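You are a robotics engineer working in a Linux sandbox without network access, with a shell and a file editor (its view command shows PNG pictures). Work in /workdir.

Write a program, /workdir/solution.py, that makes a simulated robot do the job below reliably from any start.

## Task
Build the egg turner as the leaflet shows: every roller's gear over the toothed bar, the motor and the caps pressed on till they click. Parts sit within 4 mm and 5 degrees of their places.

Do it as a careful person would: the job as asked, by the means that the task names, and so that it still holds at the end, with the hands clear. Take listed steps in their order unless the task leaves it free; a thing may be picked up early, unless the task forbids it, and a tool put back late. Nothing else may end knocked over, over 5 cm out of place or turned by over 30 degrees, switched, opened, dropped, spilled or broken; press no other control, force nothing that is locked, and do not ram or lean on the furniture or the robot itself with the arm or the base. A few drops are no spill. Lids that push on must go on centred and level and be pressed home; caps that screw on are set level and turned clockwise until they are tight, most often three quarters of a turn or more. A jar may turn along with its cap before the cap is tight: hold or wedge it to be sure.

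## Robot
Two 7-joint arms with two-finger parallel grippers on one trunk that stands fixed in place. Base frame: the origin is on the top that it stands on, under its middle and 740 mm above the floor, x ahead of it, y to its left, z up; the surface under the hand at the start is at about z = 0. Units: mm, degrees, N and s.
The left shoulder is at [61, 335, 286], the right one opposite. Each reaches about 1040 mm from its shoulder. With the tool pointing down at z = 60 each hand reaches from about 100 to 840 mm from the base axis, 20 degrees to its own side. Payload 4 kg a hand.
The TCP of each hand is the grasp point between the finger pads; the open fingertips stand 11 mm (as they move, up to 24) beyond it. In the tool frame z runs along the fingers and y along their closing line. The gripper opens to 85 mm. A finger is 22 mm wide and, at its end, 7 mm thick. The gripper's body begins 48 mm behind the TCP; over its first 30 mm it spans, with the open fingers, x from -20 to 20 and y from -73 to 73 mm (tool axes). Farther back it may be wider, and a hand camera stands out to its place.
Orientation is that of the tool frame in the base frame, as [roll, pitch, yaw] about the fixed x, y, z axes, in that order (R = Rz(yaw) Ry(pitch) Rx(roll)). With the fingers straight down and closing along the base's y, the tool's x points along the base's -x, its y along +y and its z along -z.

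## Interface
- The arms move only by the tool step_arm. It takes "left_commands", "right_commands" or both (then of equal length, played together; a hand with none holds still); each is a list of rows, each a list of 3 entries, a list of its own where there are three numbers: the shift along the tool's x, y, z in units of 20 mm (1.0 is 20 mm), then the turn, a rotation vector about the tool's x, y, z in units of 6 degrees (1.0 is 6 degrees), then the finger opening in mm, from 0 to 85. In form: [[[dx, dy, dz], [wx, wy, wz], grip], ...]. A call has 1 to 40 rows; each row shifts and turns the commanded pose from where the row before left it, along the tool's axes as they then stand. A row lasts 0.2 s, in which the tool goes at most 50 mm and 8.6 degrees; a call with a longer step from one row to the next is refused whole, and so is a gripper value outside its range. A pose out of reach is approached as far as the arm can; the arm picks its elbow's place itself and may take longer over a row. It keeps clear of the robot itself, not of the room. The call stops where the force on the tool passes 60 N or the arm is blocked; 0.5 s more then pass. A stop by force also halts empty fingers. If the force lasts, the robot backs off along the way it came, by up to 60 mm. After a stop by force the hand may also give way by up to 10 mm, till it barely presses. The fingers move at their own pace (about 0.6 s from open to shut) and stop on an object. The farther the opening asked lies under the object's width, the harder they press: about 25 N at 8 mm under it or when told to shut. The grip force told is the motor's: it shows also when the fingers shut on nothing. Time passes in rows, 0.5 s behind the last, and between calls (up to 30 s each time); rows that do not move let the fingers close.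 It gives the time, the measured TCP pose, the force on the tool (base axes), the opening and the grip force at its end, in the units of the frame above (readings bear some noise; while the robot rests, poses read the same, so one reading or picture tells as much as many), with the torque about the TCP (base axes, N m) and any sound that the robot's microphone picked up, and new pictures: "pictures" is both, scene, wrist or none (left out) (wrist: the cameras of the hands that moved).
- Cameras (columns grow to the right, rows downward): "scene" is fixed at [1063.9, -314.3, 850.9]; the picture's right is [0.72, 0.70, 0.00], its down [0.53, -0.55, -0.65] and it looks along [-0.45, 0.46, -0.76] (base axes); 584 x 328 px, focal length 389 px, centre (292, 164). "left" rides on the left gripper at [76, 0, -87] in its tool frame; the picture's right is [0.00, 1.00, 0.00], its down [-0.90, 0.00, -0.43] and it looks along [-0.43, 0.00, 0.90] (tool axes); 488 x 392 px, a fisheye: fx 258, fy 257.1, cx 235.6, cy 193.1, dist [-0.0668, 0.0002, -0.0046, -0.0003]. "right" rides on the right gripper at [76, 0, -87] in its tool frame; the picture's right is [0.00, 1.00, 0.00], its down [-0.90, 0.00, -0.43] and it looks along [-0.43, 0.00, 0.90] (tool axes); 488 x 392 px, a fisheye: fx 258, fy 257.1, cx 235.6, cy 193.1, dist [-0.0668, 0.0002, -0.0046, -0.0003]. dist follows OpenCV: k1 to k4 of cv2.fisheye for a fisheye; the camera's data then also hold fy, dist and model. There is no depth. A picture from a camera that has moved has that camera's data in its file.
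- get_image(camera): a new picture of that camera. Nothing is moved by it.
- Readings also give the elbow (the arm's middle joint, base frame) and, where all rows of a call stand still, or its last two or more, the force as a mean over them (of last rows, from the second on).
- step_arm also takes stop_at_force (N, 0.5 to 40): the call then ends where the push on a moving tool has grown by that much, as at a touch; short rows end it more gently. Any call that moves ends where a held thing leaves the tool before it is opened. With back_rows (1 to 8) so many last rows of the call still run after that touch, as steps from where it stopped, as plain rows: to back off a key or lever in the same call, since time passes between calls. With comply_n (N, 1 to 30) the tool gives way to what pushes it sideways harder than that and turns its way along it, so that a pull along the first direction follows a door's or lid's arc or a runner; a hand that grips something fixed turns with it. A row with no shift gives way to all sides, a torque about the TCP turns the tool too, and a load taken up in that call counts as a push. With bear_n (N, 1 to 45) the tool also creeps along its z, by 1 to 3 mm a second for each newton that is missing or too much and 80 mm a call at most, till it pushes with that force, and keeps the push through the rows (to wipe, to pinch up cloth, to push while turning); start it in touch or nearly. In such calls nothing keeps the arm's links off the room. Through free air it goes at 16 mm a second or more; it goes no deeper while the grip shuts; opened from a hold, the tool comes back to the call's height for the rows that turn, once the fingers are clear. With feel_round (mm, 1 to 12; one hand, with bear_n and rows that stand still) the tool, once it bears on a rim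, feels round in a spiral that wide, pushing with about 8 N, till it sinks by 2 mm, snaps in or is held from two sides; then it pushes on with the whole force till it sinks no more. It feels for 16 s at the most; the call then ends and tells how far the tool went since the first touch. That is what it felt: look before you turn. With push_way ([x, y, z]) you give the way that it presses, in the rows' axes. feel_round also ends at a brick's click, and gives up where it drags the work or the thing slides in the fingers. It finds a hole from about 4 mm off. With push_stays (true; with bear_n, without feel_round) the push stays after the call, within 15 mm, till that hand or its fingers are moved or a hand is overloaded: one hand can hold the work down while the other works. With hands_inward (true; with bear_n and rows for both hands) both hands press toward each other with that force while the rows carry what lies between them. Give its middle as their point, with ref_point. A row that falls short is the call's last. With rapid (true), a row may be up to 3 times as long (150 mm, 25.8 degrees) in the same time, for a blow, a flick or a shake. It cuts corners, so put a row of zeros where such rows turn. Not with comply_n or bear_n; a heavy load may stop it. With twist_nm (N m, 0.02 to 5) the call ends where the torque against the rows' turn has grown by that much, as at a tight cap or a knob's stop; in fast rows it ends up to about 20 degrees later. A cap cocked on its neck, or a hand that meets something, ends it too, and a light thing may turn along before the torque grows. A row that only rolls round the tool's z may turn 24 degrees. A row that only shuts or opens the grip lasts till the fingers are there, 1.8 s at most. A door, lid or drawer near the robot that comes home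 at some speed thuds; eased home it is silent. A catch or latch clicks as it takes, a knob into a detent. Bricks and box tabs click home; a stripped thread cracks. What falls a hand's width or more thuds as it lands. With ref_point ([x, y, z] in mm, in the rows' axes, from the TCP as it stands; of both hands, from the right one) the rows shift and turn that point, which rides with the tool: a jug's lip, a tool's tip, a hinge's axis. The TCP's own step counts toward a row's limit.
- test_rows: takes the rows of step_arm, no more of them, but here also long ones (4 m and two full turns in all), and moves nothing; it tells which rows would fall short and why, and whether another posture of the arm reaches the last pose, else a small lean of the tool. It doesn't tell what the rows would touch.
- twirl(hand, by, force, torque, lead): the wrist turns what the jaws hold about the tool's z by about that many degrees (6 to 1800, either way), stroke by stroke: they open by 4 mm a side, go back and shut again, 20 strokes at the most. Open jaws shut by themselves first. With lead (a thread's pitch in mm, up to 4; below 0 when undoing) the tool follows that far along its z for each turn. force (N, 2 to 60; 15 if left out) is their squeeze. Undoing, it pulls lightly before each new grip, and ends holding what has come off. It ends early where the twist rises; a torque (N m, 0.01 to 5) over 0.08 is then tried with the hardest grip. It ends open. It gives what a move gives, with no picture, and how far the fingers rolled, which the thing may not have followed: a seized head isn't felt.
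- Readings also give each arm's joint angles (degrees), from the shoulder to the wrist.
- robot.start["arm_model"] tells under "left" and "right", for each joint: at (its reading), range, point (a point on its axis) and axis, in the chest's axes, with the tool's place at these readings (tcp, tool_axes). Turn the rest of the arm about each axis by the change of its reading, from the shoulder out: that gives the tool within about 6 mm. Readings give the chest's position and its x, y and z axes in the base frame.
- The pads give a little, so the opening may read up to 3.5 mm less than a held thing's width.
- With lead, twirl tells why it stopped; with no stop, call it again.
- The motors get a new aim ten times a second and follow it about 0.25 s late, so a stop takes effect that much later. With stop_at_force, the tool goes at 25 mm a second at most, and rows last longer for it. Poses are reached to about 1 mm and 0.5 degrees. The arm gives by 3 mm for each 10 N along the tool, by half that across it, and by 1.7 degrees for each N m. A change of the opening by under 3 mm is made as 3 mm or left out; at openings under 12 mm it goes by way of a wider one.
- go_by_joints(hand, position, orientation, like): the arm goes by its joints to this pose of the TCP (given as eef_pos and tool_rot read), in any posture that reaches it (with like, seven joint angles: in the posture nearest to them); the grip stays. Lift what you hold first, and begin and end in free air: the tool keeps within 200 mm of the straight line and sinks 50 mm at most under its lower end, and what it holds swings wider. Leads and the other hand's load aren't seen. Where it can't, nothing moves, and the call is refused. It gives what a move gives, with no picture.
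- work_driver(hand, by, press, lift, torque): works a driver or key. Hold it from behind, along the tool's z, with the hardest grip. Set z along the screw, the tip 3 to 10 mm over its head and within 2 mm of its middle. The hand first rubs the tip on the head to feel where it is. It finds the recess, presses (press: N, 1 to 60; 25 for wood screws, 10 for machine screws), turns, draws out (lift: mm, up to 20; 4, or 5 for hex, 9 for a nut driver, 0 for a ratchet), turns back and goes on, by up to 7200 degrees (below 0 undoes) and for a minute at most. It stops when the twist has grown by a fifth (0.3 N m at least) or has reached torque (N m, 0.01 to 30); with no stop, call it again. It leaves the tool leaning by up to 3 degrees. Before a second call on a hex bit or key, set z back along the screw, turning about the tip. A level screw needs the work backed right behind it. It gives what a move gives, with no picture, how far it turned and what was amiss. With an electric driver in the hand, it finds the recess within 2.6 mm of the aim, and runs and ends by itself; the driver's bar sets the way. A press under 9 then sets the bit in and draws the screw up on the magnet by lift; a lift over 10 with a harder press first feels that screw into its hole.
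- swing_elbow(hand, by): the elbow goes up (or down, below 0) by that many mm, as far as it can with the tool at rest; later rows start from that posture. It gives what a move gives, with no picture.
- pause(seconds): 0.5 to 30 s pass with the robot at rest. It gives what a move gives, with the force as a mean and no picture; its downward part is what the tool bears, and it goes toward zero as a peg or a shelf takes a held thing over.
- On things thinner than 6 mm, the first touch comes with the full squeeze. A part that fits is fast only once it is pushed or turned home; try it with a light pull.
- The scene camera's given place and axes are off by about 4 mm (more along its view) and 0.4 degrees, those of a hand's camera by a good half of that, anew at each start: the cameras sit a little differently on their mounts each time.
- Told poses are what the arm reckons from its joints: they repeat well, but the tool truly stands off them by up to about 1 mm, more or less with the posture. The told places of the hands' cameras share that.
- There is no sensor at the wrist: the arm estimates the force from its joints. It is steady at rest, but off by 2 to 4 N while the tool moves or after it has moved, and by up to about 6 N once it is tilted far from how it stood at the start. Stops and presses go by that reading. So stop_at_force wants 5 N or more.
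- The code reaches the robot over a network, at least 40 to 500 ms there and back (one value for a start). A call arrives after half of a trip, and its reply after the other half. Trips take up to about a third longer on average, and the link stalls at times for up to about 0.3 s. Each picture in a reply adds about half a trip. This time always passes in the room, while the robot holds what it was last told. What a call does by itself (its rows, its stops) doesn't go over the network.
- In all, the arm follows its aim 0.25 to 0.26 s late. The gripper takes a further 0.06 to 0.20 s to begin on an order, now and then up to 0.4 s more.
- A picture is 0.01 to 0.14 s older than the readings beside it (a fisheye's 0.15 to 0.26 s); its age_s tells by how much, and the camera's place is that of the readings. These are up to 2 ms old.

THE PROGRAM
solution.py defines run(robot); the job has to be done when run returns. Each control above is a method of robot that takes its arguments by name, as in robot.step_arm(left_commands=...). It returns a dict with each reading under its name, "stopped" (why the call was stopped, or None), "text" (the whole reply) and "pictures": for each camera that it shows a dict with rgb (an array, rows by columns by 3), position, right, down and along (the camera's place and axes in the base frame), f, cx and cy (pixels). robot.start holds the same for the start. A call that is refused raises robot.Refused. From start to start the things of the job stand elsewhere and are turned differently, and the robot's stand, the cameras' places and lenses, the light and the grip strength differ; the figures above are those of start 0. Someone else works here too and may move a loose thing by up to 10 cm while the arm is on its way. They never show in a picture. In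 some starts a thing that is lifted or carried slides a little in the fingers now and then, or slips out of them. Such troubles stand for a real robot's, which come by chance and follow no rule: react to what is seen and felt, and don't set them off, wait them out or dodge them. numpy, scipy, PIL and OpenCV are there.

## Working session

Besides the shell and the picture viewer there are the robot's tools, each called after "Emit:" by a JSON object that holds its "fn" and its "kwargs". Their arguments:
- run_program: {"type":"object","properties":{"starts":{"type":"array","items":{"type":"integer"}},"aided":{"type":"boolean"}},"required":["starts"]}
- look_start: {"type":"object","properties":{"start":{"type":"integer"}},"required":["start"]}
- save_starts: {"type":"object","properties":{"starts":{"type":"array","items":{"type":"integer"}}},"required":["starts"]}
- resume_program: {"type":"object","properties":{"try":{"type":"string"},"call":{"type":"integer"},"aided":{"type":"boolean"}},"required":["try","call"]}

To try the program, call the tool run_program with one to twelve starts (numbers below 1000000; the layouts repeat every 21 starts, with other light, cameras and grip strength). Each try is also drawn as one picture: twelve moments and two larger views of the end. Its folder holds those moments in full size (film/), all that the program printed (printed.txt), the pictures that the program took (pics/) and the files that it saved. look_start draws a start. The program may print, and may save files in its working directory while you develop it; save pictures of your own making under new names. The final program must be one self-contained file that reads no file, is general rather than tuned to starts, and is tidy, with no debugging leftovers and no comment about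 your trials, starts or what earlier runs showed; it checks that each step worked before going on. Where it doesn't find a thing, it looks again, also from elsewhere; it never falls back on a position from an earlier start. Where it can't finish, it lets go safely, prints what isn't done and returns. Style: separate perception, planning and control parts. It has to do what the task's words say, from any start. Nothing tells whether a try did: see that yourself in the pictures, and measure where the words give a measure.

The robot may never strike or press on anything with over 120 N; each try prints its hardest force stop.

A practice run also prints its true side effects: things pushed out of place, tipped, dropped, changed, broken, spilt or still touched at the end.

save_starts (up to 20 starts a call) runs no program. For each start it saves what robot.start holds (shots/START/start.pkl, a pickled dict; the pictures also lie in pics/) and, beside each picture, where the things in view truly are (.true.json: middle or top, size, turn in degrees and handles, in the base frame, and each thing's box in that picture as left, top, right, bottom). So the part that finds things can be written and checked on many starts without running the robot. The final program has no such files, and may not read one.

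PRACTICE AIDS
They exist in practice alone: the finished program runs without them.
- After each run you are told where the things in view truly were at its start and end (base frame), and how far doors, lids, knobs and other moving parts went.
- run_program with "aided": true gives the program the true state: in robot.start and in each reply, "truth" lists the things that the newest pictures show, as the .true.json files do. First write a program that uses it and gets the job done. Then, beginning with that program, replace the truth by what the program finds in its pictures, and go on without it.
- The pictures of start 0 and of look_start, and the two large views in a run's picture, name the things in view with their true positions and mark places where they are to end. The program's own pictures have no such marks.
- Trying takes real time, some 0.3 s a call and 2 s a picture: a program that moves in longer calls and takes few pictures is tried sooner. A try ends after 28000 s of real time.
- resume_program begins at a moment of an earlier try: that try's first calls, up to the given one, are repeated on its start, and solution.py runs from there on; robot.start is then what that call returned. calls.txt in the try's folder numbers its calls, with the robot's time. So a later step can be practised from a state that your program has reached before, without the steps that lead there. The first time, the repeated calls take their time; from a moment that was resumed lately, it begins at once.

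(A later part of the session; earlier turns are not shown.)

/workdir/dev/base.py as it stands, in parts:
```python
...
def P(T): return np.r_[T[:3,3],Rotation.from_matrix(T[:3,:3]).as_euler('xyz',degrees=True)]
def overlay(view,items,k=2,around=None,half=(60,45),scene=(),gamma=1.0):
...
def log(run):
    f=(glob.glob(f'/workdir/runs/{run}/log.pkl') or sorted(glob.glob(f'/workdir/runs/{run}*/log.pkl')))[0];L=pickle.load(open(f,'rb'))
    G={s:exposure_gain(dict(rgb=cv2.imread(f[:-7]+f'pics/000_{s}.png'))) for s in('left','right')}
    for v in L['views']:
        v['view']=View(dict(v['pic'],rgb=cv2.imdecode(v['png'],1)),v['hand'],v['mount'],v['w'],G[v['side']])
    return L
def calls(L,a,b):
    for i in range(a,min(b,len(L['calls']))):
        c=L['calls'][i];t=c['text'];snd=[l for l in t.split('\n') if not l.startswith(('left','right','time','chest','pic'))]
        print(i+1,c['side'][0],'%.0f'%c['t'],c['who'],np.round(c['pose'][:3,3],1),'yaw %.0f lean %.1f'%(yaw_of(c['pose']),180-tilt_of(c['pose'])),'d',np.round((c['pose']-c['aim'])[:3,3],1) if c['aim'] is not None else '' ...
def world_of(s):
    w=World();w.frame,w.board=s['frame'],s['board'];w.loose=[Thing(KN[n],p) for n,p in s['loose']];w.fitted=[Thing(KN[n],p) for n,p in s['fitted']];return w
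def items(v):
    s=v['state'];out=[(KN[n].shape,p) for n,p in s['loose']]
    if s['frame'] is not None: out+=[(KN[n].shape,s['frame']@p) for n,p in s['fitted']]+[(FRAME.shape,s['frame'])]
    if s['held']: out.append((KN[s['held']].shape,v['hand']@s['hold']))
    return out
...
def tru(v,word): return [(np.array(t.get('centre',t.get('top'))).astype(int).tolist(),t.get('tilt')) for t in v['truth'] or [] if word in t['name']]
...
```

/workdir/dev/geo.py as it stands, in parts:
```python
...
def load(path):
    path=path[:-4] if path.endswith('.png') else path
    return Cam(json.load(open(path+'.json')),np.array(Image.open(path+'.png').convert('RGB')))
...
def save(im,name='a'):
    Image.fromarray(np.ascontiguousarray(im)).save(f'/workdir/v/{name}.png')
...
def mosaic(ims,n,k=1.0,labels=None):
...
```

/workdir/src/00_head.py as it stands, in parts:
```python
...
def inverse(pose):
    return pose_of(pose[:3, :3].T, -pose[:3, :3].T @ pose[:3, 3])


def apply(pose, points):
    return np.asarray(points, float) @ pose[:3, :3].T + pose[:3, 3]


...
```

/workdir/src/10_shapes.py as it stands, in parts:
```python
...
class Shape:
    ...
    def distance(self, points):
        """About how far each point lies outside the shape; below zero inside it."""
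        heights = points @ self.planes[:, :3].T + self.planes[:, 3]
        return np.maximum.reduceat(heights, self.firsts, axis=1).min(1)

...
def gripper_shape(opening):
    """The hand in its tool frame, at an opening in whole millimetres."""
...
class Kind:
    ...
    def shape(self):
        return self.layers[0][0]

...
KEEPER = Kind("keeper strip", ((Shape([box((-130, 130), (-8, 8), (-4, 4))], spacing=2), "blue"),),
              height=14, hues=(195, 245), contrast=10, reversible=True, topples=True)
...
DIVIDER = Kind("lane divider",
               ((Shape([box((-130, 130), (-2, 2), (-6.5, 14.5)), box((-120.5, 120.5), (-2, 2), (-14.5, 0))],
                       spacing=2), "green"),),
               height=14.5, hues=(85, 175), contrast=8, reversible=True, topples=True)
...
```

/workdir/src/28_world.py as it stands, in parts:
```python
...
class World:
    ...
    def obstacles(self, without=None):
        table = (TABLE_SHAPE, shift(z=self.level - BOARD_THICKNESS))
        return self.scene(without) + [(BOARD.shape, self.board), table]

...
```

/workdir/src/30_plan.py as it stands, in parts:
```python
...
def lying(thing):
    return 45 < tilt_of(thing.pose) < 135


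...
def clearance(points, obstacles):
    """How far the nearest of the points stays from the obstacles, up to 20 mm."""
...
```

Emit:
{"fn": "run_program", "kwargs": {"starts": [105,108,2005,2029], "aided": true}}

```text
start 105: the program ran to its end; ended at 1349 s after 546 calls; force stops 0; side effects: none; picture: runs/021_start105/film.png
truly, at the start (base frame, mm): toothed bar middle [581.0, 380.0, 41.0], turned 180.0 degrees; egg roller middle [710.0, -135.0, 26.0], turned 180.0 degrees; egg roller middle [658.0, -135.0, 26.0], turned 180.0 degrees; egg roller middle [606.0, -135.0, 26.0], turned 180.0 degrees; egg roller middle [554.0, -135.0, 26.0], turned 180.0 degrees; egg roller middle [502.0, -135.0, 26.0], turned 180.0 degrees; egg roller middle [450.0, -135.0, 26.0], turned 180.0 degrees; keeper strip middle [580.0, 430.0, 23.0], turned 180.0 degrees; lane divider middle [580.0, 532.0, 24.0], turned 180.0 degrees; keeper strip middle [580.0, 482.0, 23.0], turned 180.0 degrees; lane divider middle [580.0, 578.0, 24.0], turned 180.0 degrees; drive arm middle [690.0, 300.0, 22.0], turned 90.0 degrees; push cap middle [662.0, -22.0, 17.0], turned -104.0 degrees; push cap middle [609.0, -22.0, 17.0], turned 85.0 degrees; push cap middle [757.0, 59.0, 8.0], turned 86.0 degrees; push cap middle [758.0, 156.0, 8.0], turned -93.0 degrees
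truly, at the end (base frame, mm): toothed bar middle [463.0, 177.0, 35.0], turned 90.0 degrees; egg roller middle [532.0, 61.0, 33.0], turned 90.0 degrees; egg roller middle [532.0, 97.0, 33.0], turned -90.0 degrees; egg roller middle [532.0, 132.0, 33.0], turned 90.0 degrees; egg roller middle [532.0, 241.0, 33.0], turned 90.0 degrees; egg roller middle [531.0, 204.0, 33.0], turned 90.0 degrees; egg roller middle [532.0, 169.0, 33.0], turned 90.0 degrees; keeper strip middle [582.0, 383.0, 23.0], turned -180.0 degrees; lane divider middle [512.0, 151.0, 61.0], turned 90.0 degrees; keeper strip middle [449.0, 150.0, 47.0], turned 90.0 degrees; lane divider middle [561.0, 151.0, 61.0], turned 90.0 degrees; drive arm middle [691.0, 301.0, 22.0], turned 84.0 degrees; push cap middle [613.0, 268.0, 59.0], turned -58.0 degrees; push cap middle [449.0, 268.0, 59.0], turned 151.0 degrees; push cap middle [449.0, 34.0, 59.0], turned -78.0 degrees; push cap middle [613.0, 34.0, 59.0], turned -160.0 degrees
eld 0.96/1.00/108  [ 0.3 -0.  -0.1  0.  -0.1  0. ]
  down lane divider [ 0.4  0.1 -0.6] [-0.5 -0.8  1.9] True
  gap -0.1 0.98/1.00/108
  check lane divider 0.96/0.93/349 [0.3 0.  0.4] [0.4 0.  0.8]
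[c532 v201 t1320] pick left lane divider cost 0.0 [580. 578.  24.]
  held 0.96/1.00/108  [-0.1  0.  -0.1 -0.   0.1  0. ]
  down lane divider [ 0.5 -0.2 -0. ] [-2.   0.   0.9] False
  gap 1.1 1.00/1.00/108
  check lane divider 0.98/0.82/351 [0.2 0.1 0.1] [0.4 0.1 0.5]
The egg turner is built.
cpu 196

start 108: the program ran to its end; ended at 1453 s after 556 calls; force stops 0; side effects: none; picture: runs/021_start108/film.png
truly, at the start (base frame, mm): toothed bar middle [630.0, 330.0, 41.0], turned -180.0 degrees; egg roller middle [761.0, -185.0, 26.0], turned -180.0 degrees; egg roller middle [709.0, -185.0, 26.0], turned -180.0 degrees; egg roller middle [657.0, -185.0, 26.0], turned -180.0 degrees; egg roller middle [605.0, -185.0, 26.0], turned -180.0 degrees; egg roller middle [553.0, -185.0, 26.0], turned -180.0 degrees; egg roller middle [501.0, -185.0, 26.0], turned -180.0 degrees; keeper strip middle [630.0, 380.0, 23.0], turned -180.0 degrees; lane divider middle [630.0, 482.0, 24.0], turned -180.0 degrees; keeper strip middle [630.0, 432.0, 23.0], turned -180.0 degrees; lane divider middle [630.0, 528.0, 24.0], turned -180.0 degrees; drive arm middle [740.0, 250.0, 22.0], turned 90.0 degrees; push cap middle [765.0, -63.0, 17.0], turned -17.0 degrees; push cap middle [780.0, 156.0, 17.0], turned 160.0 degrees; push cap middle [723.0, -20.0, 17.0], turned -63.0 degrees; push cap middle [759.0, 292.0, 17.0], turned -75.0 degrees
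truly, at the end (base frame, mm): toothed bar middle [512.0, 127.0, 35.0], turned 90.0 degrees; egg roller middle [581.0, 11.0, 33.0], turned 90.0 degrees; egg roller middle [581.0, 46.0, 33.0], turned 90.0 degrees; egg roller middle [581.0, 83.0, 33.0], turned 90.0 degrees; egg roller middle [582.0, 118.0, 33.0], turned 90.0 degrees; egg roller middle [580.0, 154.0, 33.0], turned 90.0 degrees; egg roller middle [582.0, 191.0, 33.0], turned 90.0 degrees; keeper strip middle [498.0, 101.0, 47.0], turned 90.0 degrees; lane divider middle [561.0, 101.0, 61.0], turned -90.0 degrees; keeper strip middle [663.0, 100.0, 47.0], turned 90.0 degrees; lane divider middle [610.0, 100.0, 61.0], turned 90.0 degrees; drive arm middle [740.0, 250.0, 22.0], turned 90.0 degrees; push cap middle [498.0, -16.0, 59.0], turned -32.0 degrees; push cap middle [642.0, 175.0, 41.0], turned 172.0 degrees; push cap middle [602.0, 66.0, 42.0], turned 124.0 degrees; push cap middle [498.0, 218.0, 59.0], turned -102.0 degrees
  0.4] [ 0.9 -0.1  1.2]
[c535 v218 t1407] pick left lane divider cost 0.0 [629. 528.  24.]
  held 0.98/1.00/105  [ 0.  -0.1 -0.1  0.   0.1 -0. ]
  down lane divider [ 0.4 -0.1  1.1] [-0.7  0.5  4.3] False
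  gap 1.4 1.00/1.00/105
  check lane divider 0.52/0.53/379 [-2.1 -0.1  5.6] [-1.9 -0.1  7.6]
Trouble: a lane divider doesn't sit in its place.
[c548 v223 t1433] recover 
Trouble: a lane divider isn't where it was.
[c553 v226 t1445] recover 
GAVE UP <lambda> []
The egg turner is built.
cpu 261

start 2005: the program ran to its end; ended at 1707 s after 617 calls; force stops 0; side effects: none; picture: runs/021_start2005/film.png
truly, at the start (base frame, mm): toothed bar middle [581.0, 380.0, 41.0], turned 180.0 degrees; egg roller middle [710.0, -135.0, 26.0], turned 180.0 degrees; egg roller middle [658.0, -135.0, 26.0], turned 180.0 degrees; egg roller middle [606.0, -135.0, 26.0], turned 180.0 degrees; egg roller middle [554.0, -135.0, 26.0], turned 180.0 degrees; egg roller middle [502.0, -135.0, 26.0], turned 180.0 degrees; egg roller middle [450.0, -135.0, 26.0], turned 180.0 degrees; keeper strip middle [580.0, 430.0, 23.0], turned 180.0 degrees; lane divider middle [580.0, 532.0, 24.0], turned 180.0 degrees; keeper strip middle [580.0, 482.0, 23.0], turned 180.0 degrees; lane divider middle [580.0, 578.0, 24.0], turned 180.0 degrees; drive arm middle [690.0, 300.0, 22.0], turned 90.0 degrees; push cap middle [751.0, 182.0, 8.0], turned -90.0 degrees; push cap middle [739.0, -10.0, 17.0], turned -24.0 degrees; push cap middle [635.0, -22.0, 17.0], turned 121.0 degrees; push cap middle [709.0, 235.0, 17.0], turned 72.0 degrees
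truly, at the end (base frame, mm): toothed bar middle [582.0, 315.0, 41.0], turned 160.0 degrees; egg roller middle [531.0, 60.0, 33.0], turned 90.0 degrees; egg roller middle [531.0, 97.0, 33.0], turned 90.0 degrees; egg roller middle [531.0, 133.0, 33.0], turned 90.0 degrees; egg roller middle [531.0, 240.0, 33.0], turned -90.0 degrees; egg roller middle [531.0, 204.0, 33.0], turned 90.0 degrees; egg roller middle [530.0, 169.0, 33.0], turned 90.0 degrees; keeper strip middle [448.0, 150.0, 47.0], turned 90.0 degrees; lane divider middle [606.0, -22.0, 11.0], turned 175.0 degrees; keeper strip middle [612.0, 150.0, 47.0], turned 90.0 degrees; lane divider middle [580.0, 578.0, 24.0], turned -180.0 degrees; drive arm middle [690.0, 300.0, 22.0], turned 90.0 degrees; push cap middle [448.0, 33.0, 59.0], turned 148.0 degrees; push cap middle [613.0, 267.0, 59.0], turned 41.0 degrees; push cap middle [449.0, 267.0, 59.0], turned 164.0 degrees; turner motor middle [520.0, 370.0, 35.0], turned 57.0 degrees
668] pick right lane divider cost 5.0 [607. -22.  11.]
Trouble: the fingers met something over the lane divider.
[c600 v232 t1674] recover 
[c604 v234 t1681] pick right lane divider cost 5.0 [606. -22.  11.]
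Trouble: the fingers met something over the lane divider.
[c607 v235 t1687] recover 
[c611 v237 t1695] pick right lane divider cost 5.0 [606. -22.  11.]
Trouble: the fingers met something over the lane divider.
[c614 v238 t1700] recover 
GAVE UP <lambda> []
The egg turner is built.
cpu 300

start 2029: the program ran to its end; ended at 1599 s after 571 calls; force stops 0; side effects: none; picture: runs/021_start2029/film.png
truly, at the start (base frame, mm): toothed bar middle [581.0, 380.0, 41.0], turned 180.0 degrees; egg roller middle [710.0, -135.0, 26.0], turned 180.0 degrees; egg roller middle [658.0, -135.0, 26.0], turned 180.0 degrees; egg roller middle [606.0, -135.0, 26.0], turned 180.0 degrees; egg roller middle [554.0, -135.0, 26.0], turned 180.0 degrees; egg roller middle [502.0, -135.0, 26.0], turned 180.0 degrees; egg roller middle [450.0, -135.0, 26.0], turned 180.0 degrees; keeper strip middle [580.0, 430.0, 23.0], turned 180.0 degrees; lane divider middle [580.0, 532.0, 24.0], turned 180.0 degrees; keeper strip middle [580.0, 482.0, 23.0], turned 180.0 degrees; lane divider middle [580.0, 578.0, 24.0], turned 180.0 degrees; drive arm middle [690.0, 300.0, 22.0], turned 90.0 degrees; push cap middle [678.0, 98.0, 17.0], turned 88.0 degrees; push cap middle [635.0, -19.0, 17.0], turned -123.0 degrees; push cap middle [702.0, 332.0, 17.0], turned 160.0 degrees; push cap middle [649.0, 336.0, 17.0], turned -108.0 degrees
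truly, at the end (base frame, mm): toothed bar middle [463.0, 177.0, 35.0], turned 90.0 degrees; egg roller middle [531.0, 60.0, 33.0], turned 90.0 degrees; egg roller middle [531.0, 97.0, 33.0], turned 90.0 degrees; egg roller middle [531.0, 133.0, 33.0], turned 90.0 degrees; egg roller middle [532.0, 240.0, 33.0], turned 90.0 degrees; egg roller middle [532.0, 204.0, 33.0], turned 90.0 degrees; egg roller middle [532.0, 169.0, 33.0], turned 90.0 degrees; keeper strip middle [449.0, 150.0, 47.0], turned 90.0 degrees; lane divider middle [582.0, -23.0, 26.0], turned 18.0 degrees; keeper strip middle [612.0, 151.0, 47.0], turned 90.0 degrees; lane divider middle [580.0, 578.0, 24.0], turned 180.0 degrees; drive arm middle [498.0, 305.0, 48.0], turned 90.0 degrees; push cap middle [449.0, 267.0, 59.0], turned 104.0 degrees; push cap middle [613.0, 267.0, 59.0], turned -167.0 degrees; push cap middle [449.0, 33.0, 59.0], turned -146.0 degrees; push cap middle [577.0, 222.0, 39.0], turned 90.0 degrees
554] pick left lane divider cost -5.0 [583. -23.  26.]
Trouble: the fingers met something over the lane divider.
[c554 v220 t1560] recover 
[c558 v222 t1568] pick left lane divider cost -5.0 [582. -23.  27.]
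Trouble: the fingers met something over the lane divider.
[c561 v223 t1574] recover 
[c565 v225 t1584] pick left lane divider cost -1.0 [583. -23.  27.]
Trouble: the fingers met something over the lane divider.
[c568 v226 t1591] recover 
GAVE UP <lambda> []
The egg turner is built.
cpu 212
```

```bash
cd /workdir; for s in 105 108 2005 2029; do echo "== $s"; grep -E "DROP|Trouble|GAVE|hand_over|set_down|survey|Traceback|Error|pick .*(bar|divider|motor)|down toothed" runs/021_start$s/printed.txt | cut -c1-120 | uniq -c | sed 's/^ *1 //' ; done | head -230
```

```text
== 105
[c19 v14 t100] pick left toothed bar cost 0.0 [582. 381.  19.]
  DROP toothed bar row 6 [460. 344. 140.]
Trouble: dropped.
[c34 v19 t129] pick left toothed bar cost 7.1 [581. 313.  21.]
[c39 v20 t139] set_down 
[c45 v22 t157] pick left toothed bar cost 0.0 [582. 394.  20.]
  DROP toothed bar row 8 [461. 333. 140.]
Trouble: dropped.
[c60 v27 t188] pick left toothed bar cost 3.1 [594. 354.  26.]
[c65 v28 t202] set_down 
[c71 v30 t220] pick left toothed bar cost 0.0 [582. 391.  20.]
  down toothed bar [ 0.5  0.2 -0.3] [ 0.3 -1.   1.5] False
  DROP roller row 8 [534. 113. 140.]
Trouble: dropped.
  DROP roller row 7 [586. -13. 139.]
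Trouble: dropped.
  DROP keeper strip row 6 [539. 285. 140.]
Trouble: dropped.
  DROP keeper strip row 2 [547. 298. 140.]
Trouble: dropped.
Trouble: there is no way to take the keeper strip.
[c261 v110 t621] survey 
Trouble: the frame isn't in sight.
[c268 v114 t641] survey 
      3 Trouble: the keeper strip didn't go down into its place.
GAVE UP advance ['keeper strip']
[c296 v125 t713] set_down 
[c338 v136 t802] set_down 
[c350 v139 t831] set_down 
[c378 v146 t893] set_down 
[c390 v149 t926] set_down 
[c412 v155 t981] pick left motor cost 0.0 [683.  75.   9.]
  DROP motor row 4 [654. 120. 140.]
Trouble: dropped.
[c427 v160 t1016] pick left motor cost 0.0 [670.  94.   9.]
  DROP motor row 7 [623. 165. 140.]
Trouble: dropped.
Trouble: a motor isn't where it was.
[c443 v164 t1057] survey 
Trouble: no motor is in sight.
[c450 v168 t1090] survey 
Trouble: no motor is in sight.
[c457 v172 t1121] survey 
Trouble: no motor is in sight.
[c464 v176 t1153] survey 
Trouble: no motor is in sight.
GAVE UP advance ['motor']
[c473 v182 t1193] pick left lane divider cost 0.0 [581. 532.  24.]
  DROP lane divider row 4 [580. 406. 140.]
Trouble: dropped.
[c488 v187 t1218] pick left lane divider cost -5.0 [575. 503.  23.]
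[c493 v188 t1225] hand_over 
  DROP lane divider row 4 [538.  32. 152.]
Trouble: dropped.
[c510 v193 t1268] pick right lane divider cost -5.0 [553. -43.  44.]
[c515 v194 t1277] hand_over 
[c532 v201 t1320] pick left lane divider cost 0.0 [580. 578.  24.]
== 108
[c19 v14 t101] pick left toothed bar cost 0.0 [632. 330.  19.]
  DROP toothed bar row 4 [507. 306. 141.]
Trouble: dropped.
[c34 v19 t132] pick left toothed bar cost 0.0 [634. 305.  10.]
  DROP toothed bar row 3 [509. 297. 141.]
Trouble: dropped.
[c49 v24 t170] pick left toothed bar cost 0.0 [629. 298.  10.]
  down toothed bar [0.6 0.4 1.4] [0.5 0.7 2.2] True
  DROP roller row 3 [ 518. -104.  140.]
Trouble: dropped.
  DROP roller row 2 [ 551. -139.  140.]
Trouble: dropped.
Trouble: the roller didn't go down into its place.
  DROP keeper strip row 4 [614. 283. 140.]
Trouble: dropped.
  DROP keeper strip row 1 [620. 288. 140.]
Trouble: dropped.
  DROP cap row 7 [557. 204. 140.]
Trouble: dropped.
Trouble: a cap isn't where it was.
  DROP cap row 3 [654.  52. 140.]
Trouble: dropped.
  DROP cap row 5 [592. 116. 140.]
Trouble: dropped.
Trouble: a cap isn't where it was.
[c315 v134 t785] set_down 
[c329 v139 t824] set_down 
[c363 v147 t897] survey 
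      2 Trouble: a cap isn't where it was.
GAVE UP advance ['cap']
[c380 v159 t971] pick left motor cost 3.8 [787.  -8.   7.]
[c385 v160 t982] set_down 
[c391 v162 t997] pick left motor cost 1.2 [ 601. -171.    8.]
  DROP motor row 5 [592.   8. 140.]
Trouble: dropped.
Trouble: a motor isn't where it was.
[c407 v166 t1036] survey 
Trouble: no motor is in sight.
[c414 v170 t1070] survey 
Trouble: no motor is in sight.
[c421 v174 t1106] survey 
Trouble: no motor is in sight.
[c428 v178 t1142] survey 
Trouble: no motor is in sight.
[c435 v182 t1175] survey 
Trouble: no motor is in sight.
GAVE UP advance ['motor']
[c445 v188 t1220] pick left lane divider cost 0.0 [630. 482.  23.]
  DROP lane divider row 6 [614. 292. 139.]
Trouble: dropped.
[c460 v193 t1247] pick left lane divider cost -2.8 [599. 361.  18.]
[c465 v194 t1256] hand_over 
  DROP lane divider row 2 [562.   4. 158.]
Trouble: dropped.
[c482 v199 t1293] pick right lane divider cost -1.3 [554.   2.  59.]
Trouble: the fingers didn't shut on the lane divider.
[c491 v202 t1308] pick right lane divider cost -5.0 [549. -11.  63.]
[c496 v203 t1320] hand_over 
Trouble: the lane divider didn't go down into its place.
Trouble: a lane divider doesn't sit in its place.
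[c520 v211 t1377] pick left lane divider cost 0.0 [561. 102.  64.]
[c535 v218 t1407] pick left lane divider cost 0.0 [629. 528.  24.]
Trouble: a lane divider doesn't sit in its place.
Trouble: a lane divider isn't where it was.
GAVE UP <lambda> []
== 2005
[c19 v14 t104] pick left toothed bar cost 0.0 [583. 380.  21.]
  DROP toothed bar row 0 [456. 381. 140.]
Trouble: dropped.
[c32 v17 t126] pick left toothed bar cost 0.0 [580. 381.  20.]
  DROP toothed bar row 7 [459. 335. 140.]
Trouble: dropped.
[c47 v22 t161] pick left toothed bar cost 3.1 [591. 328.  31.]
Trouble: the fingers met something over the toothed bar.
[c54 v25 t182] pick left toothed bar cost 3.1 [592. 328.  31.]
Trouble: the fingers met something over the toothed bar.
[c61 v28 t201] pick left toothed bar cost 3.1 [592. 328.  31.]
Trouble: the fingers met something over the toothed bar.
[c68 v31 t221] pick left toothed bar cost 3.1 [591. 329.  30.]
Trouble: the fingers met something over the toothed bar.
[c75 v34 t240] pick left toothed bar cost 3.1 [592. 328.  31.]
Trouble: the fingers met something over the toothed bar.
GAVE UP advance ['toothed bar']
  DROP roller row 3 [548. -54. 140.]
Trouble: dropped.
  DROP roller row 2 [549. -83. 140.]
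Trouble: dropped.
Trouble: the roller didn't go down into its place.
Trouble: the right arm didn't arrive: stopped in row 4 (right hand): the held thing left the tool; the commanded pose is
Trouble: the roller didn't go down into its place.
Trouble: the roller can't be brought to its place as it is held.
[c191 v78 t516] set_down 
  DROP keeper strip row 2 [591. 382. 140.]
Trouble: dropped.
  DROP keeper strip row 0 [620. 433. 140.]
Trouble: dropped.
  DROP cap row 8 [447. 268. 140.]
Trouble: dropped.
Trouble: a cap isn't where it was.
  DROP cap row 7 [634. 206. 140.]
Trouble: dropped.
[c359 v144 t912] set_down 
[c371 v147 t944] set_down 
[c398 v154 t1012] set_down 
[c410 v157 t1045] set_down 
  DROP cap row 1 [533. -92. 140.]
Trouble: dropped.
[c444 v166 t1123] survey 
Trouble: no cap is in sight.
[c451 v170 t1163] survey 
Trouble: a cap isn't where it was.
[c462 v177 t1222] survey 
Trouble: a cap isn't where it was.
GAVE UP advance ['cap']
[c475 v186 t1286] pick left motor cost 1.2 [743. 119.   8.]
[c480 v187 t1296] set_down 
[c486 v189 t1313] pick left motor cost 0.0 [581. 399.  10.]
  DROP motor row 3 [572. 383. 141.]
Trouble: dropped.
[c499 v192 t1342] pick left motor cost 0.0 [581. 394.  10.]
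  DROP motor row 7 [555. 354. 139.]
Trouble: dropped.
Trouble: a motor isn't where it was.
[c515 v196 t1388] survey 
Trouble: no motor is in sight.
[c522 v200 t1423] survey 
Trouble: no motor is in sight.
[c529 v204 t1461] survey 
Trouble: no motor is in sight.
[c536 v208 t1500] survey 
Trouble: no motor is in sight.
GAVE UP advance ['motor']
[c545 v214 t1544] pick left lane divider cost 0.0 [580. 533.  24.]
  DROP lane divider row 8 [549. 279. 140.]
Trouble: dropped.
[c560 v219 t1575] pick left lane divider cost -5.0 [575. 412.  19.]
[c565 v220 t1589] hand_over 
  DROP lane divider row 1 [585.   9. 156.]
Trouble: dropped.
[c583 v225 t1640] pick right lane divider cost 1.2 [606. -22.  12.]
Trouble: the fingers met something over the lane divider.
[c590 v228 t1654] pick right lane divider cost 5.0 [607. -22.  11.]
Trouble: the fingers met something over the lane divider.
[c597 v231 t1668] pick right lane divider cost 5.0 [607. -22.  11.]
Trouble: the fingers met something over the lane divider.
[c604 v234 t1681] pick right lane divider cost 5.0 [606. -22.  11.]
Trouble: the fingers met something over the lane divider.
[c611 v237 t1695] pick right lane divider cost 5.0 [606. -22.  11.]
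Trouble: the fingers met something over the lane divider.
GAVE UP <lambda> []
== 2029
[c19 v14 t109] pick left toothed bar cost 0.0 [582. 380.  19.]
  DROP toothed bar row 6 [461. 344. 140.]
Trouble: dropped.
[c34 v19 t145] pick left toothed bar cost 7.1 [575. 317.  19.]
[c39 v20 t158] set_down 
[c45 v22 t178] pick left toothed bar cost 0.0 [584. 392.  20.]
  DROP toothed bar row 6 [461. 348. 140.]
Trouble: dropped.
[c60 v27 t214] pick left toothed bar cost 3.1 [583. 314.  20.]
Trouble: the fingers met something over the toothed bar.
[c67 v30 t232] pick left toothed bar cost 7.1 [584. 314.  21.]
[c72 v31 t248] set_down 
[c78 v33 t268] pick left toothed bar cost 0.0 [583. 391.  19.]
  down toothed bar [0.5 0.5 4.6] [ 0.2 -1.2  1.5] True
Trouble: the toothed bar didn't go down into its place.
  DROP roller row 4 [508. -36. 140.]
Trouble: dropped.
  DROP roller row 3 [533. -30. 140.]
Trouble: dropped.
  DROP keeper strip row 4 [564. 334. 140.]
```

```bash
cd /workdir/dev; cat > t.py <<'E'
from base import *
import os
for f in sorted(glob.glob('/workdir/runs/0*/log.pkl')):
    L=pickle.load(open(f,'rb'));C=L['calls'];r=f.split('/')[-2]
    for i,c in enumerate(C):
        if c['stopped'] and 'left the tool' in c['stopped'] and 'who' in c:
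            g=[k for k in range(i) if C[k]['who'].startswith(('grip<','pick<')) and C[k]['w']<60 and C[k]['w']<C[k-1]['w']-3]
            if not g: continue
            k=g[-1]
            if r[:3] in('020','021') and not c['who'].startswith(('go<','travel')): continue
            print(r,i+1,c['who'],'w%.0f'%C[k]['w'],c['stopped'][:18],'dt %.1f'%(c['t']-C[k]['t']),'calls',i-k,'moved',np.round((c['pose']-C[k]['pose'])[:3,3]))
E
python t.py | head -40; grep -E "DROP|Trouble|GAVE|hand_over|set_down|survey|Traceback|Error|pick .*(bar|divider|motor)" ../runs/021_start2029/printed.txt | sed -n '18,80p' | cut -c1-110
```

```text
011_start0 119 go<pick w22 stopped in row 3 ( dt 1.4 calls 1 moved [-0. -0. 20.]
012_start5 130 go<travel w16 stopped in row 4 ( dt 2.9 calls 2 moved [ -9. -16.  94.]
014_start102 302 go<travel w50 stopped in row 4 ( dt 2.5 calls 2 moved [-11.   6.  96.]
014_start103 25 go<travel w11 stopped in row 4 ( dt 3.2 calls 2 moved [ 1. -4. 83.]
014_start103 82 go<travel w22 stopped in row 8 ( dt 4.2 calls 2 moved [ 36. 104.  94.]
014_start103 163 go<travel w16 stopped in row 4 ( dt 3.4 calls 2 moved [ -5. -11.  94.]
014_start105 140 go<travel w16 stopped in row 5 ( dt 2.5 calls 2 moved [-20. -36.  94.]
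014_start105 292 go<pick w50 stopped in row 3 ( dt 1.4 calls 1 moved [-0.  0. 20.]
014_start109 100 go<pick w22 stopped in row 3 ( dt 1.4 calls 1 moved [-0.  0. 20.]
020_start111 344 go<travel w51 stopped in row 4 ( dt 2.6 calls 2 moved [ 0.  1. 95.]
020_start2057 240 go<travel w16 stopped in row 5 ( dt 2.9 calls 2 moved [ -9. -21.  98.]
021_start2005 170 go<travel w22 stopped in row 4 ( dt 3.0 calls 2 moved [-5. 18. 94.]
Trouble: dropped.
  DROP keeper strip row 4 [564. 334. 140.]
Trouble: dropped.
  DROP keeper strip row 4 [543. 290. 140.]
Trouble: dropped.
  DROP cap row 8 [613. 267. 140.]
Trouble: dropped.
[c319 v133 t874] set_down 
[c330 v136 t901] set_down 
  DROP cap row 7 [522. 144. 140.]
Trouble: dropped.
Trouble: a cap isn't where it was.
[c382 v150 t1042] survey 
Trouble: no cap is in sight.
[c390 v154 t1084] survey 
Trouble: a cap isn't where it was.
[c400 v161 t1138] survey 
Trouble: a cap isn't where it was.
[c410 v168 t1191] survey 
Trouble: no cap is in sight.
GAVE UP advance ['cap']
[c419 v174 t1234] pick left motor cost 2.5 [744. 138.   9.]
  DROP motor row 0 [750. 142. 140.]
Trouble: dropped.
[c432 v177 t1262] pick left motor cost 2.5 [766. 133.   4.]
  DROP motor row 1 [749. 158. 140.]
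Trouble: dropped.
[c448 v183 t1314] pick left motor cost 1.2 [773. 120.   1.]
  DROP drive arm row 1 [638. 305. 140.]
Trouble: dropped.
  DROP drive arm row 2 [604. 306. 140.]
Trouble: dropped.
[c511 v206 t1451] pick left lane divider cost 0.0 [581. 532.  24.]
  DROP lane divider row 8 [549. 279. 140.]
Trouble: dropped.
[c526 v211 t1484] pick left lane divider cost -3.8 [559. 369.  19.]
[c531 v212 t1494] hand_over 
  DROP lane divider row 2 [569.  18. 154.]
Trouble: dropped.
[c551 v219 t1554] pick left lane divider cost -5.0 [583. -23.  26.]
Trouble: the fingers met something over the lane divider.
[c558 v222 t1568] pick left lane divider cost -5.0 [582. -23.  27.]
Trouble: the fingers met something over the lane divider.
[c565 v225 t1584] pick left lane divider cost -1.0 [583. -23.  27.]
Trouble: the fingers met something over the lane divider.
GAVE UP <lambda> []
```

```bash
cd /workdir/dev; cat > t.py <<'E'
from base import *
L=log('021_start2005')
calls(L,47,53)
for i in (21,22): print(tru(L['views'][i],'bar'),[P(p) for n,p in L['views'][i]['state']['loose'] if 'bar' in n])
print([t for t in L['views'][22]['truth'] if 'bar' in t['name']])
L2=log('021_start2029');calls(L2,60,64)
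for i in (26,27): print(tru(L2['views'][i],'bar'),[P(p) for n,p in L2['views'][i]['state']['loose'] if 'bar' in n])
ims=[overlay(v['view'],items(v),k=1,gamma=.8,scene=items(v)) for v in [L['views'][i] for i in (20,21,22)]+[L2['views'][i] for i in (25,26,27)]]
save(mosaic(ims,3))
E
python t.py
```

```text
48 l 170 go<travel [473.6 379.8  78.6] yaw -110 lean 10.2 d [-0.5 -0.1 -0.3] w 33.6 F [1.3 0.  0.1] 
49 l 171 pick<g [475.2 379.9  77.5] yaw -110 lean 10.1 d [0.4 0.3 0.4] w 33.6 F [0.8 0.7 0.2] 
50 l 174 feel<grip [475.4 380.2  55. ] yaw -110 lean 10.2 d [0.6 0.6 8.2] w 33.6 F [1.  1.1 0.4] stopped in row 8 (left hand): the force on the tool changed by as much as was asked; the commanded pose now lies on the row's line, as far along as the tool got
51 l 175 recover<g [475.3 379.7  69.9] yaw -110 lean 10.2 d [-0.1 -0.5 -0.1] w 33.6 F [ 1.5  0.4 -0.7] 
52 l 176 recover<g [474.9 379.3 140. ] yaw -110 lean 10.2 d [-0.4 -0.4  0. ] w 33.6 F [-0.3 -0.4 -0.3] 
53 l 179 go<travel [640.8 301.7 175.3] yaw -110 lean 0.0 d [-0.2 -0.5 -0.3] w 85.2 F [ 0.  -0.2  0.5] 
[([599, 346, 24], 109)] [array([591.68, 328.27,  31.3 , 106.8 ,   2.52, 160.57])]
[([599, 346, 24], 109)] [array([591.07, 328.34,  31.39, 105.48,   3.15, 160.4 ])]
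[{'name': 'toothed bar', 'centre': [599.0, 346.0, 24.0], 'size': [277.0, 11.0, 43.0], 'yaw': 160.0, 'tilt': 109, 'foot_top_z': [6.0, 41.0]}]
61 l 219 go<travel [465.2 361.6  65.2] yaw -110 lean 22.0 d [-0.4 -0.3  0.2] w 33.5 F [ 0.8 -0.4 -1.2] 
62 l 221 pick<g [465.5 361.7  62.7] yaw -110 lean 22.0 d [ 0.1 -0.2  0.3] w 33.5 F [ 0.7 -0.1 -1. ] 
63 l 223 feel<grip [465.4 361.3  47.3] yaw -110 lean 22.0 d [-0.  -0.6  8.1] w 33.5 F [ 1.3 -1.1 -0.4] stopped in row 6 (left hand): the force on the tool changed by as much as was asked; the commanded pose now lies on the row's line, as far along as the tool got
64 l 225 recover<g [465.2 361.6  62.2] yaw -110 lean 22.1 d [-0.2  0.3 -0.1] w 33.5 F [ 2.1 -1.  -1.9] 
[([590, 334, 19], 94)] [array([583.21, 313.89,  19.34,  92.06,   1.76, 159.7 ])]
[([590, 334, 19], 94)] [array([583.4 , 313.73,  20.1 ,  93.02,   1.82, 159.76])]
```

View /workdir/v/a.png

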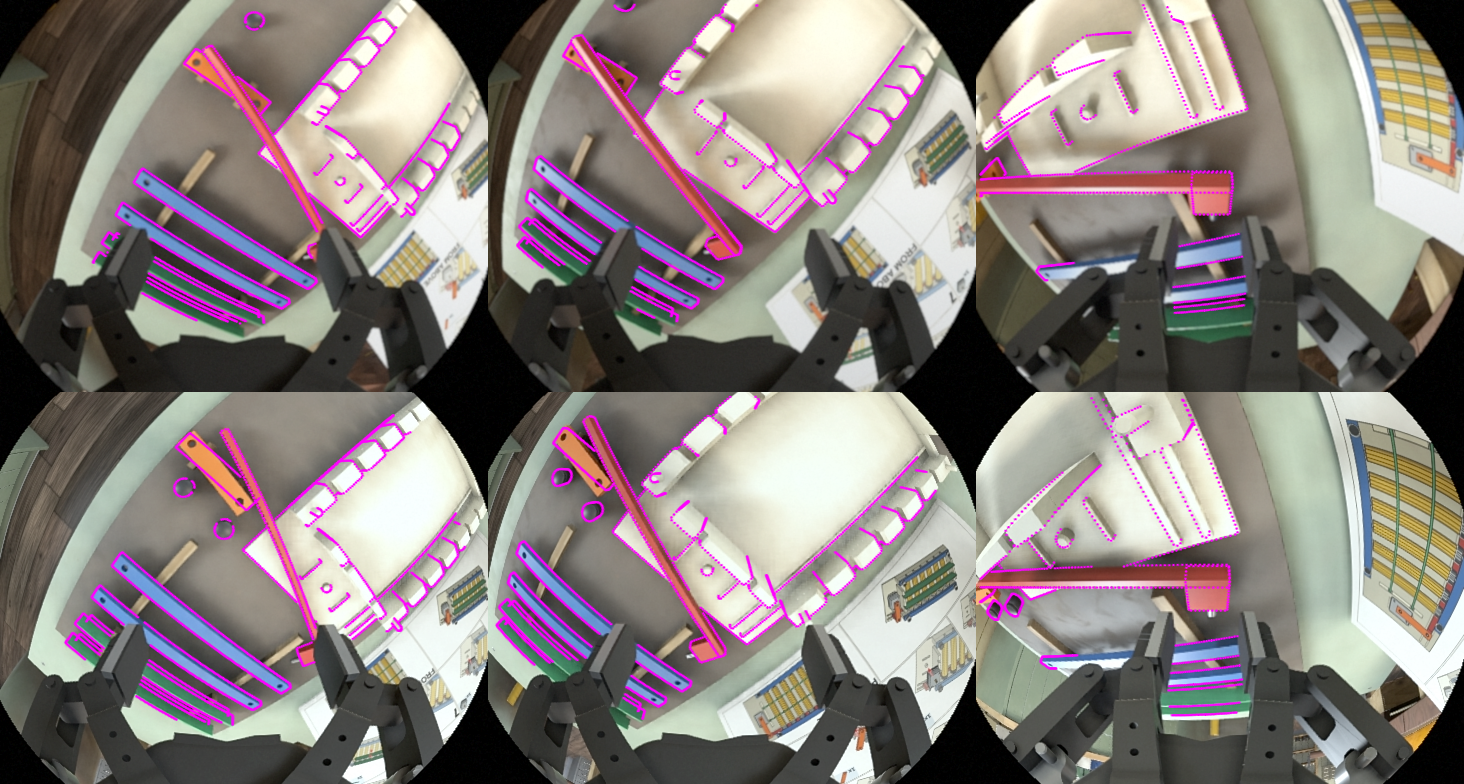

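```bash
cd /workdir/dev; cat > t.py <<'E'
from base import *
for r in ('021_start2005','021_start2029','021_start105'):
    L=log(r);C=L['calls']
    for i,c in enumerate(C):
        if c['who']=='feel<grip':
            v=[v for v in L['views'] if v['call']<=i][-1];w=world_of(v['state'])
            th=min(w.loose,key=lambda t:t.kind.shape.distance(apply(inverse(t.pose),[apply(c['aim'],(0,0,15))]))[0])
            if not lying(th) or not th.kind.topples: continue
            out=[]
            for pose in (c['pose'],c['aim']):
                pts=apply(pose,gripper_shape(int(c['w'])).skin)
                d=th.kind.shape.distance(apply(inverse(th.pose),pts));k=d.argmin()
                out+=['%.1f'%d.min(),apply(inverse(th.pose),pts[k]).round(0),'oth %.1f'%clearance(pts,w.obstacles(th))]
            print(r[9:],i+1,th.kind.name[:5],'w%.0f'%c['w'],'gap %.1f'%(c['pose']-c['aim'])[2,3],bool(c['stopped']),*out)
E
python t.py
```

```text
2005 50 tooth w34 gap 8.2 True 0.3 [105.   6.   2.] oth 11.1 -3.1 [105.  -2.   3.] oth 3.1
2005 57 tooth w34 gap 5.6 True -1.4 [108.   4.   1.] oth 10.8 -2.7 [106.  -2.   3.] oth 5.0
2005 64 tooth w34 gap 6.8 True 0.5 [105.   6.   0.] oth 11.4 -2.8 [110.   1.   4.] oth 4.6
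2005 71 tooth w34 gap 6.8 True 0.7 [104.   6.  -1.] oth 11.8 -2.7 [109.   1.   4.] oth 4.9
2005 78 tooth w34 gap 5.8 True -1.2 [109.   4.   3.] oth 11.3 -2.6 [106.  -2.   3.] oth 5.5
2005 563 lane  w41 gap -0.1 False 5.4 [-56.  -2.  20.] oth 3.3 5.3 [-55.  -2.  20.] oth 3.4
2005 586 lane  w34 gap 12.5 True 6.0 [-34.  -8.  20.] oth -0.2 2.4 [-56.  -2. -17.] oth -1.9
2005 593 lane  w34 gap 8.7 True 5.7 [-33.  -8. -20.] oth 0.4 2.0 [-33.  -2. -16.] oth 0.4
2005 600 lane  w34 gap 9.5 True 6.6 [-33.  -9. -21.] oth 0.1 2.5 [-33.  -2. -17.] oth -0.1
2005 607 lane  w34 gap 9.3 True 6.4 [-33.  -8. -20.] oth 1.0 2.0 [-33.  -2. -16.] oth 0.5
2005 614 lane  w34 gap 9.5 True 6.8 [-34.  -9. -21.] oth 0.2 2.4 [-33.  -2.  17.] oth -0.0
2029 37 tooth w29 gap -0.0 False -0.6 [105.   4.   6.] oth 1.0 -0.1 [109.   5.   4.] oth 0.9
2029 63 tooth w34 gap 8.1 True -0.5 [106.   5.   2.] oth 6.8 -2.7 [100.   3.   4.] oth 2.9
2029 70 tooth w28 gap 0.6 False -1.0 [109.   4.   6.] oth -0.1 -1.7 [109.   4.   5.] oth -0.1
2029 529 lane  w41 gap -0.5 False 5.3 [ 52.  -7. -20.] oth 0.3 5.5 [ 56.  -3. -20.] oth 0.9
2029 554 lane  w41 gap 37.4 True 29.0 [ 53. -31. -36.] oth -1.3 5.2 [ 56.  -4. -20.] oth -2.8
2029 561 lane  w42 gap 36.5 True 28.4 [ 33. -30. -40.] oth -1.9 5.9 [ 56.  -4. -20.] oth -2.2
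2029 568 lane  w34 gap 23.8 True 14.4 [ 35. -16.  13.] oth 3.2 1.9 [ 56.  -3. -16.] oth -2.4
105 37 tooth w29 gap 0.3 False -0.4 [110.   5.   5.] oth 0.5 -0.6 [109.   5.   5.] oth 0.2
105 63 tooth w34 gap 0.2 False -0.6 [109.   3.   6.] oth 0.9 -0.0 [108.   3.   7.] oth 0.9
105 491 lane  w42 gap -0.4 False 6.0 [56. -4. 20.] oth 9.7 5.9 [ 56.  -4. -20.] oth 10.1
105 513 lane  w41 gap -0.2 False 5.1 [55. -4. 20.] oth 8.2 5.4 [ 56.  -4. -20.] oth 7.3
```

```bash
cd /workdir/dev; tail -32 ../runs/021_start108/printed.txt | cut -c1-120 | head -28; cat > t.py <<'E'
from base import *
L=log('021_start108');L2=log('021_start105')
print([(i,v['who'][0]) for i,v in enumerate(L['views']) if i>203])
vs=[L['views'][i] for i in (221,222)]+[L2['views'][109]]
print(tru(L2['views'][109],'keeper'),[P(p) for n,p in L2['views'][109]['state']['loose'] if 'keeper' in n])
save(mosaic([overlay(v['view'],[] if k==0 else [x for x in items(v) if x[0] in (DIVIDER.shape,KEEPER.shape)],k=1,gamma=.8,scene=items(v)) for k in (0,1) for v in vs],3))
E
python t.py
```

```text
[c487 v200 t1302] recover 
[c491 v202 t1308] pick right lane divider cost -5.0 [549. -11.  63.]
[c496 v203 t1320] hand_over 
  held 0.88/0.71/161  [-0.2  0.3 -0.   0.  -0.1  0.2]
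  held 0.99/1.00/105  [ 0.1  0.1 -0.1 -0.  -0.1 -0.1]
  down lane divider [ 0.8 -0.4  4.2] [-1.8  0.3  1.5] True
Trouble: the lane divider didn't go down into its place.
[c506 v205 t1353] recover 
  held 1.00/1.00/106  [-0.   0.  -0.  -0.  -0.1 -0. ]
  down lane divider [ 1.  -0.2  2.4] [-0.9  1.7  2.3] True
  gap 2.6 0.99/1.00/105
  check lane divider 0.88/0.97/394 [ 0.6  1.7 -0. ] [0.5 1.6 7.6]
Trouble: a lane divider doesn't sit in its place.
[c516 v209 t1370] recover 
[c520 v211 t1377] pick left lane divider cost 0.0 [561. 102.  64.]
  held 1.00/1.00/105  [ 0.1  0.  -0.1 -0.  -0.1 -0. ]
  down lane divider [ 0.1 -0.   0.5] [-0.1  1.6  0.2] False
  gap 1.0 0.99/1.00/105
  check lane divider 0.87/0.83/399 [ 0.3 -0.1  0.4] [ 0.9 -0.1  1.2]
[c535 v218 t1407] pick left lane divider cost 0.0 [629. 528.  24.]
  held 0.98/1.00/105  [ 0.  -0.1 -0.1  0.   0.1 -0. ]
  down lane divider [ 0.4 -0.1  1.1] [-0.7  0.5  4.3] False
  gap 1.4 1.00/1.00/105
  check lane divider 0.52/0.53/379 [-2.1 -0.1  5.6] [-1.9 -0.1  7.6]
Trouble: a lane divider doesn't sit in its place.
[c548 v223 t1433] recover 
Trouble: a lane divider isn't where it was.
[c553 v226 t1445] recover 
[(204, 'line_up'), (205, 'line_up'), (206, 'insert'), (207, 'side_views'), (208, 'side_views'), (209, 'examine'), (210, 'examine'), (211, 'pick'), (212, 'line_up'), (213, 'insert'), (214, 'side_views'), (215, 'side_views'), (216, 'examine'), (217, 'examine'), (218, 'pick'), (219, 'line_up'), (220, 'insert'), (221, 'side_views'), (222, 'side_views'), (223, 'examine'), (224, 'examine'), (225, 'examine')]
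[([539, 349, 24], 26), ([448, 150, 47], 0)] []
```

View /workdir/v/a.png

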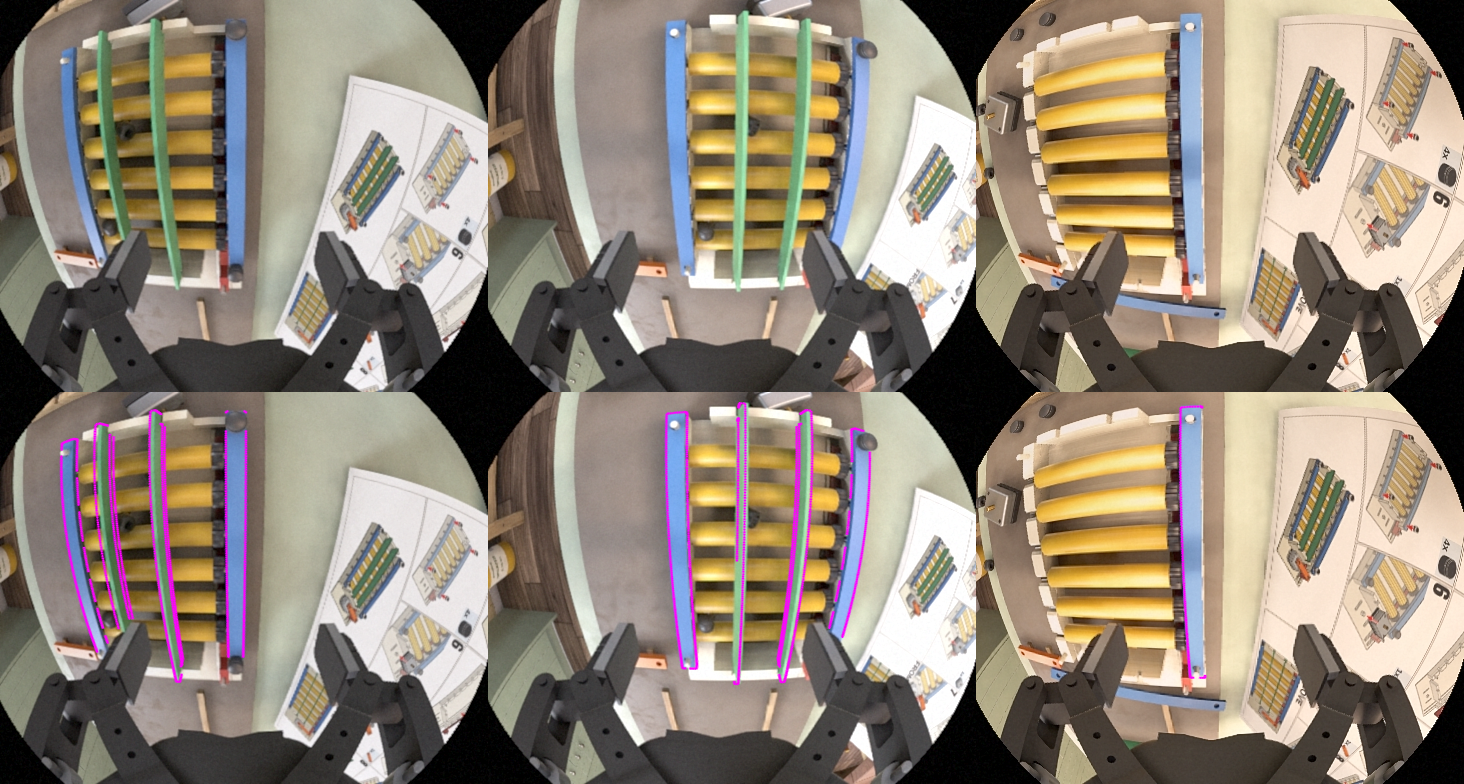

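```bash
cd /workdir/dev; cat > t.py <<'E'
from base import *
L=log('021_start108')
print([t for t in L['views'][221]['truth'] if 'divider' in t['name']])
ims=[]
for i in (221,222,214):
    v=L['views'][i];c=v['state']['frame'][:3,3]+(15,0,50)
    ims.append(overlay(v['view'],[],k=3,gamma=.8,around=c,half=(70,140)))
    print(v['view'].eye)
save(mosaic(ims,3))
E
python t.py
```

```text
[{'name': 'lane divider', 'centre': [561.0, 101.0, 61.0], 'size': [260.0, 4.0, 29.0], 'yaw': -90.0, 'tilt': 0, 'foot_top_z': [46.0, 75.0]}, {'name': 'lane divider', 'centre': [610.0, 100.0, 61.0], 'size': [260.0, 4.0, 29.0], 'yaw': 90.0, 'tilt': 8, 'foot_top_z': [46.0, 75.0]}]
[498.2   27.68 262.18]
[623.4   27.68 261.48]
[667.83  26.93 263.85]
```

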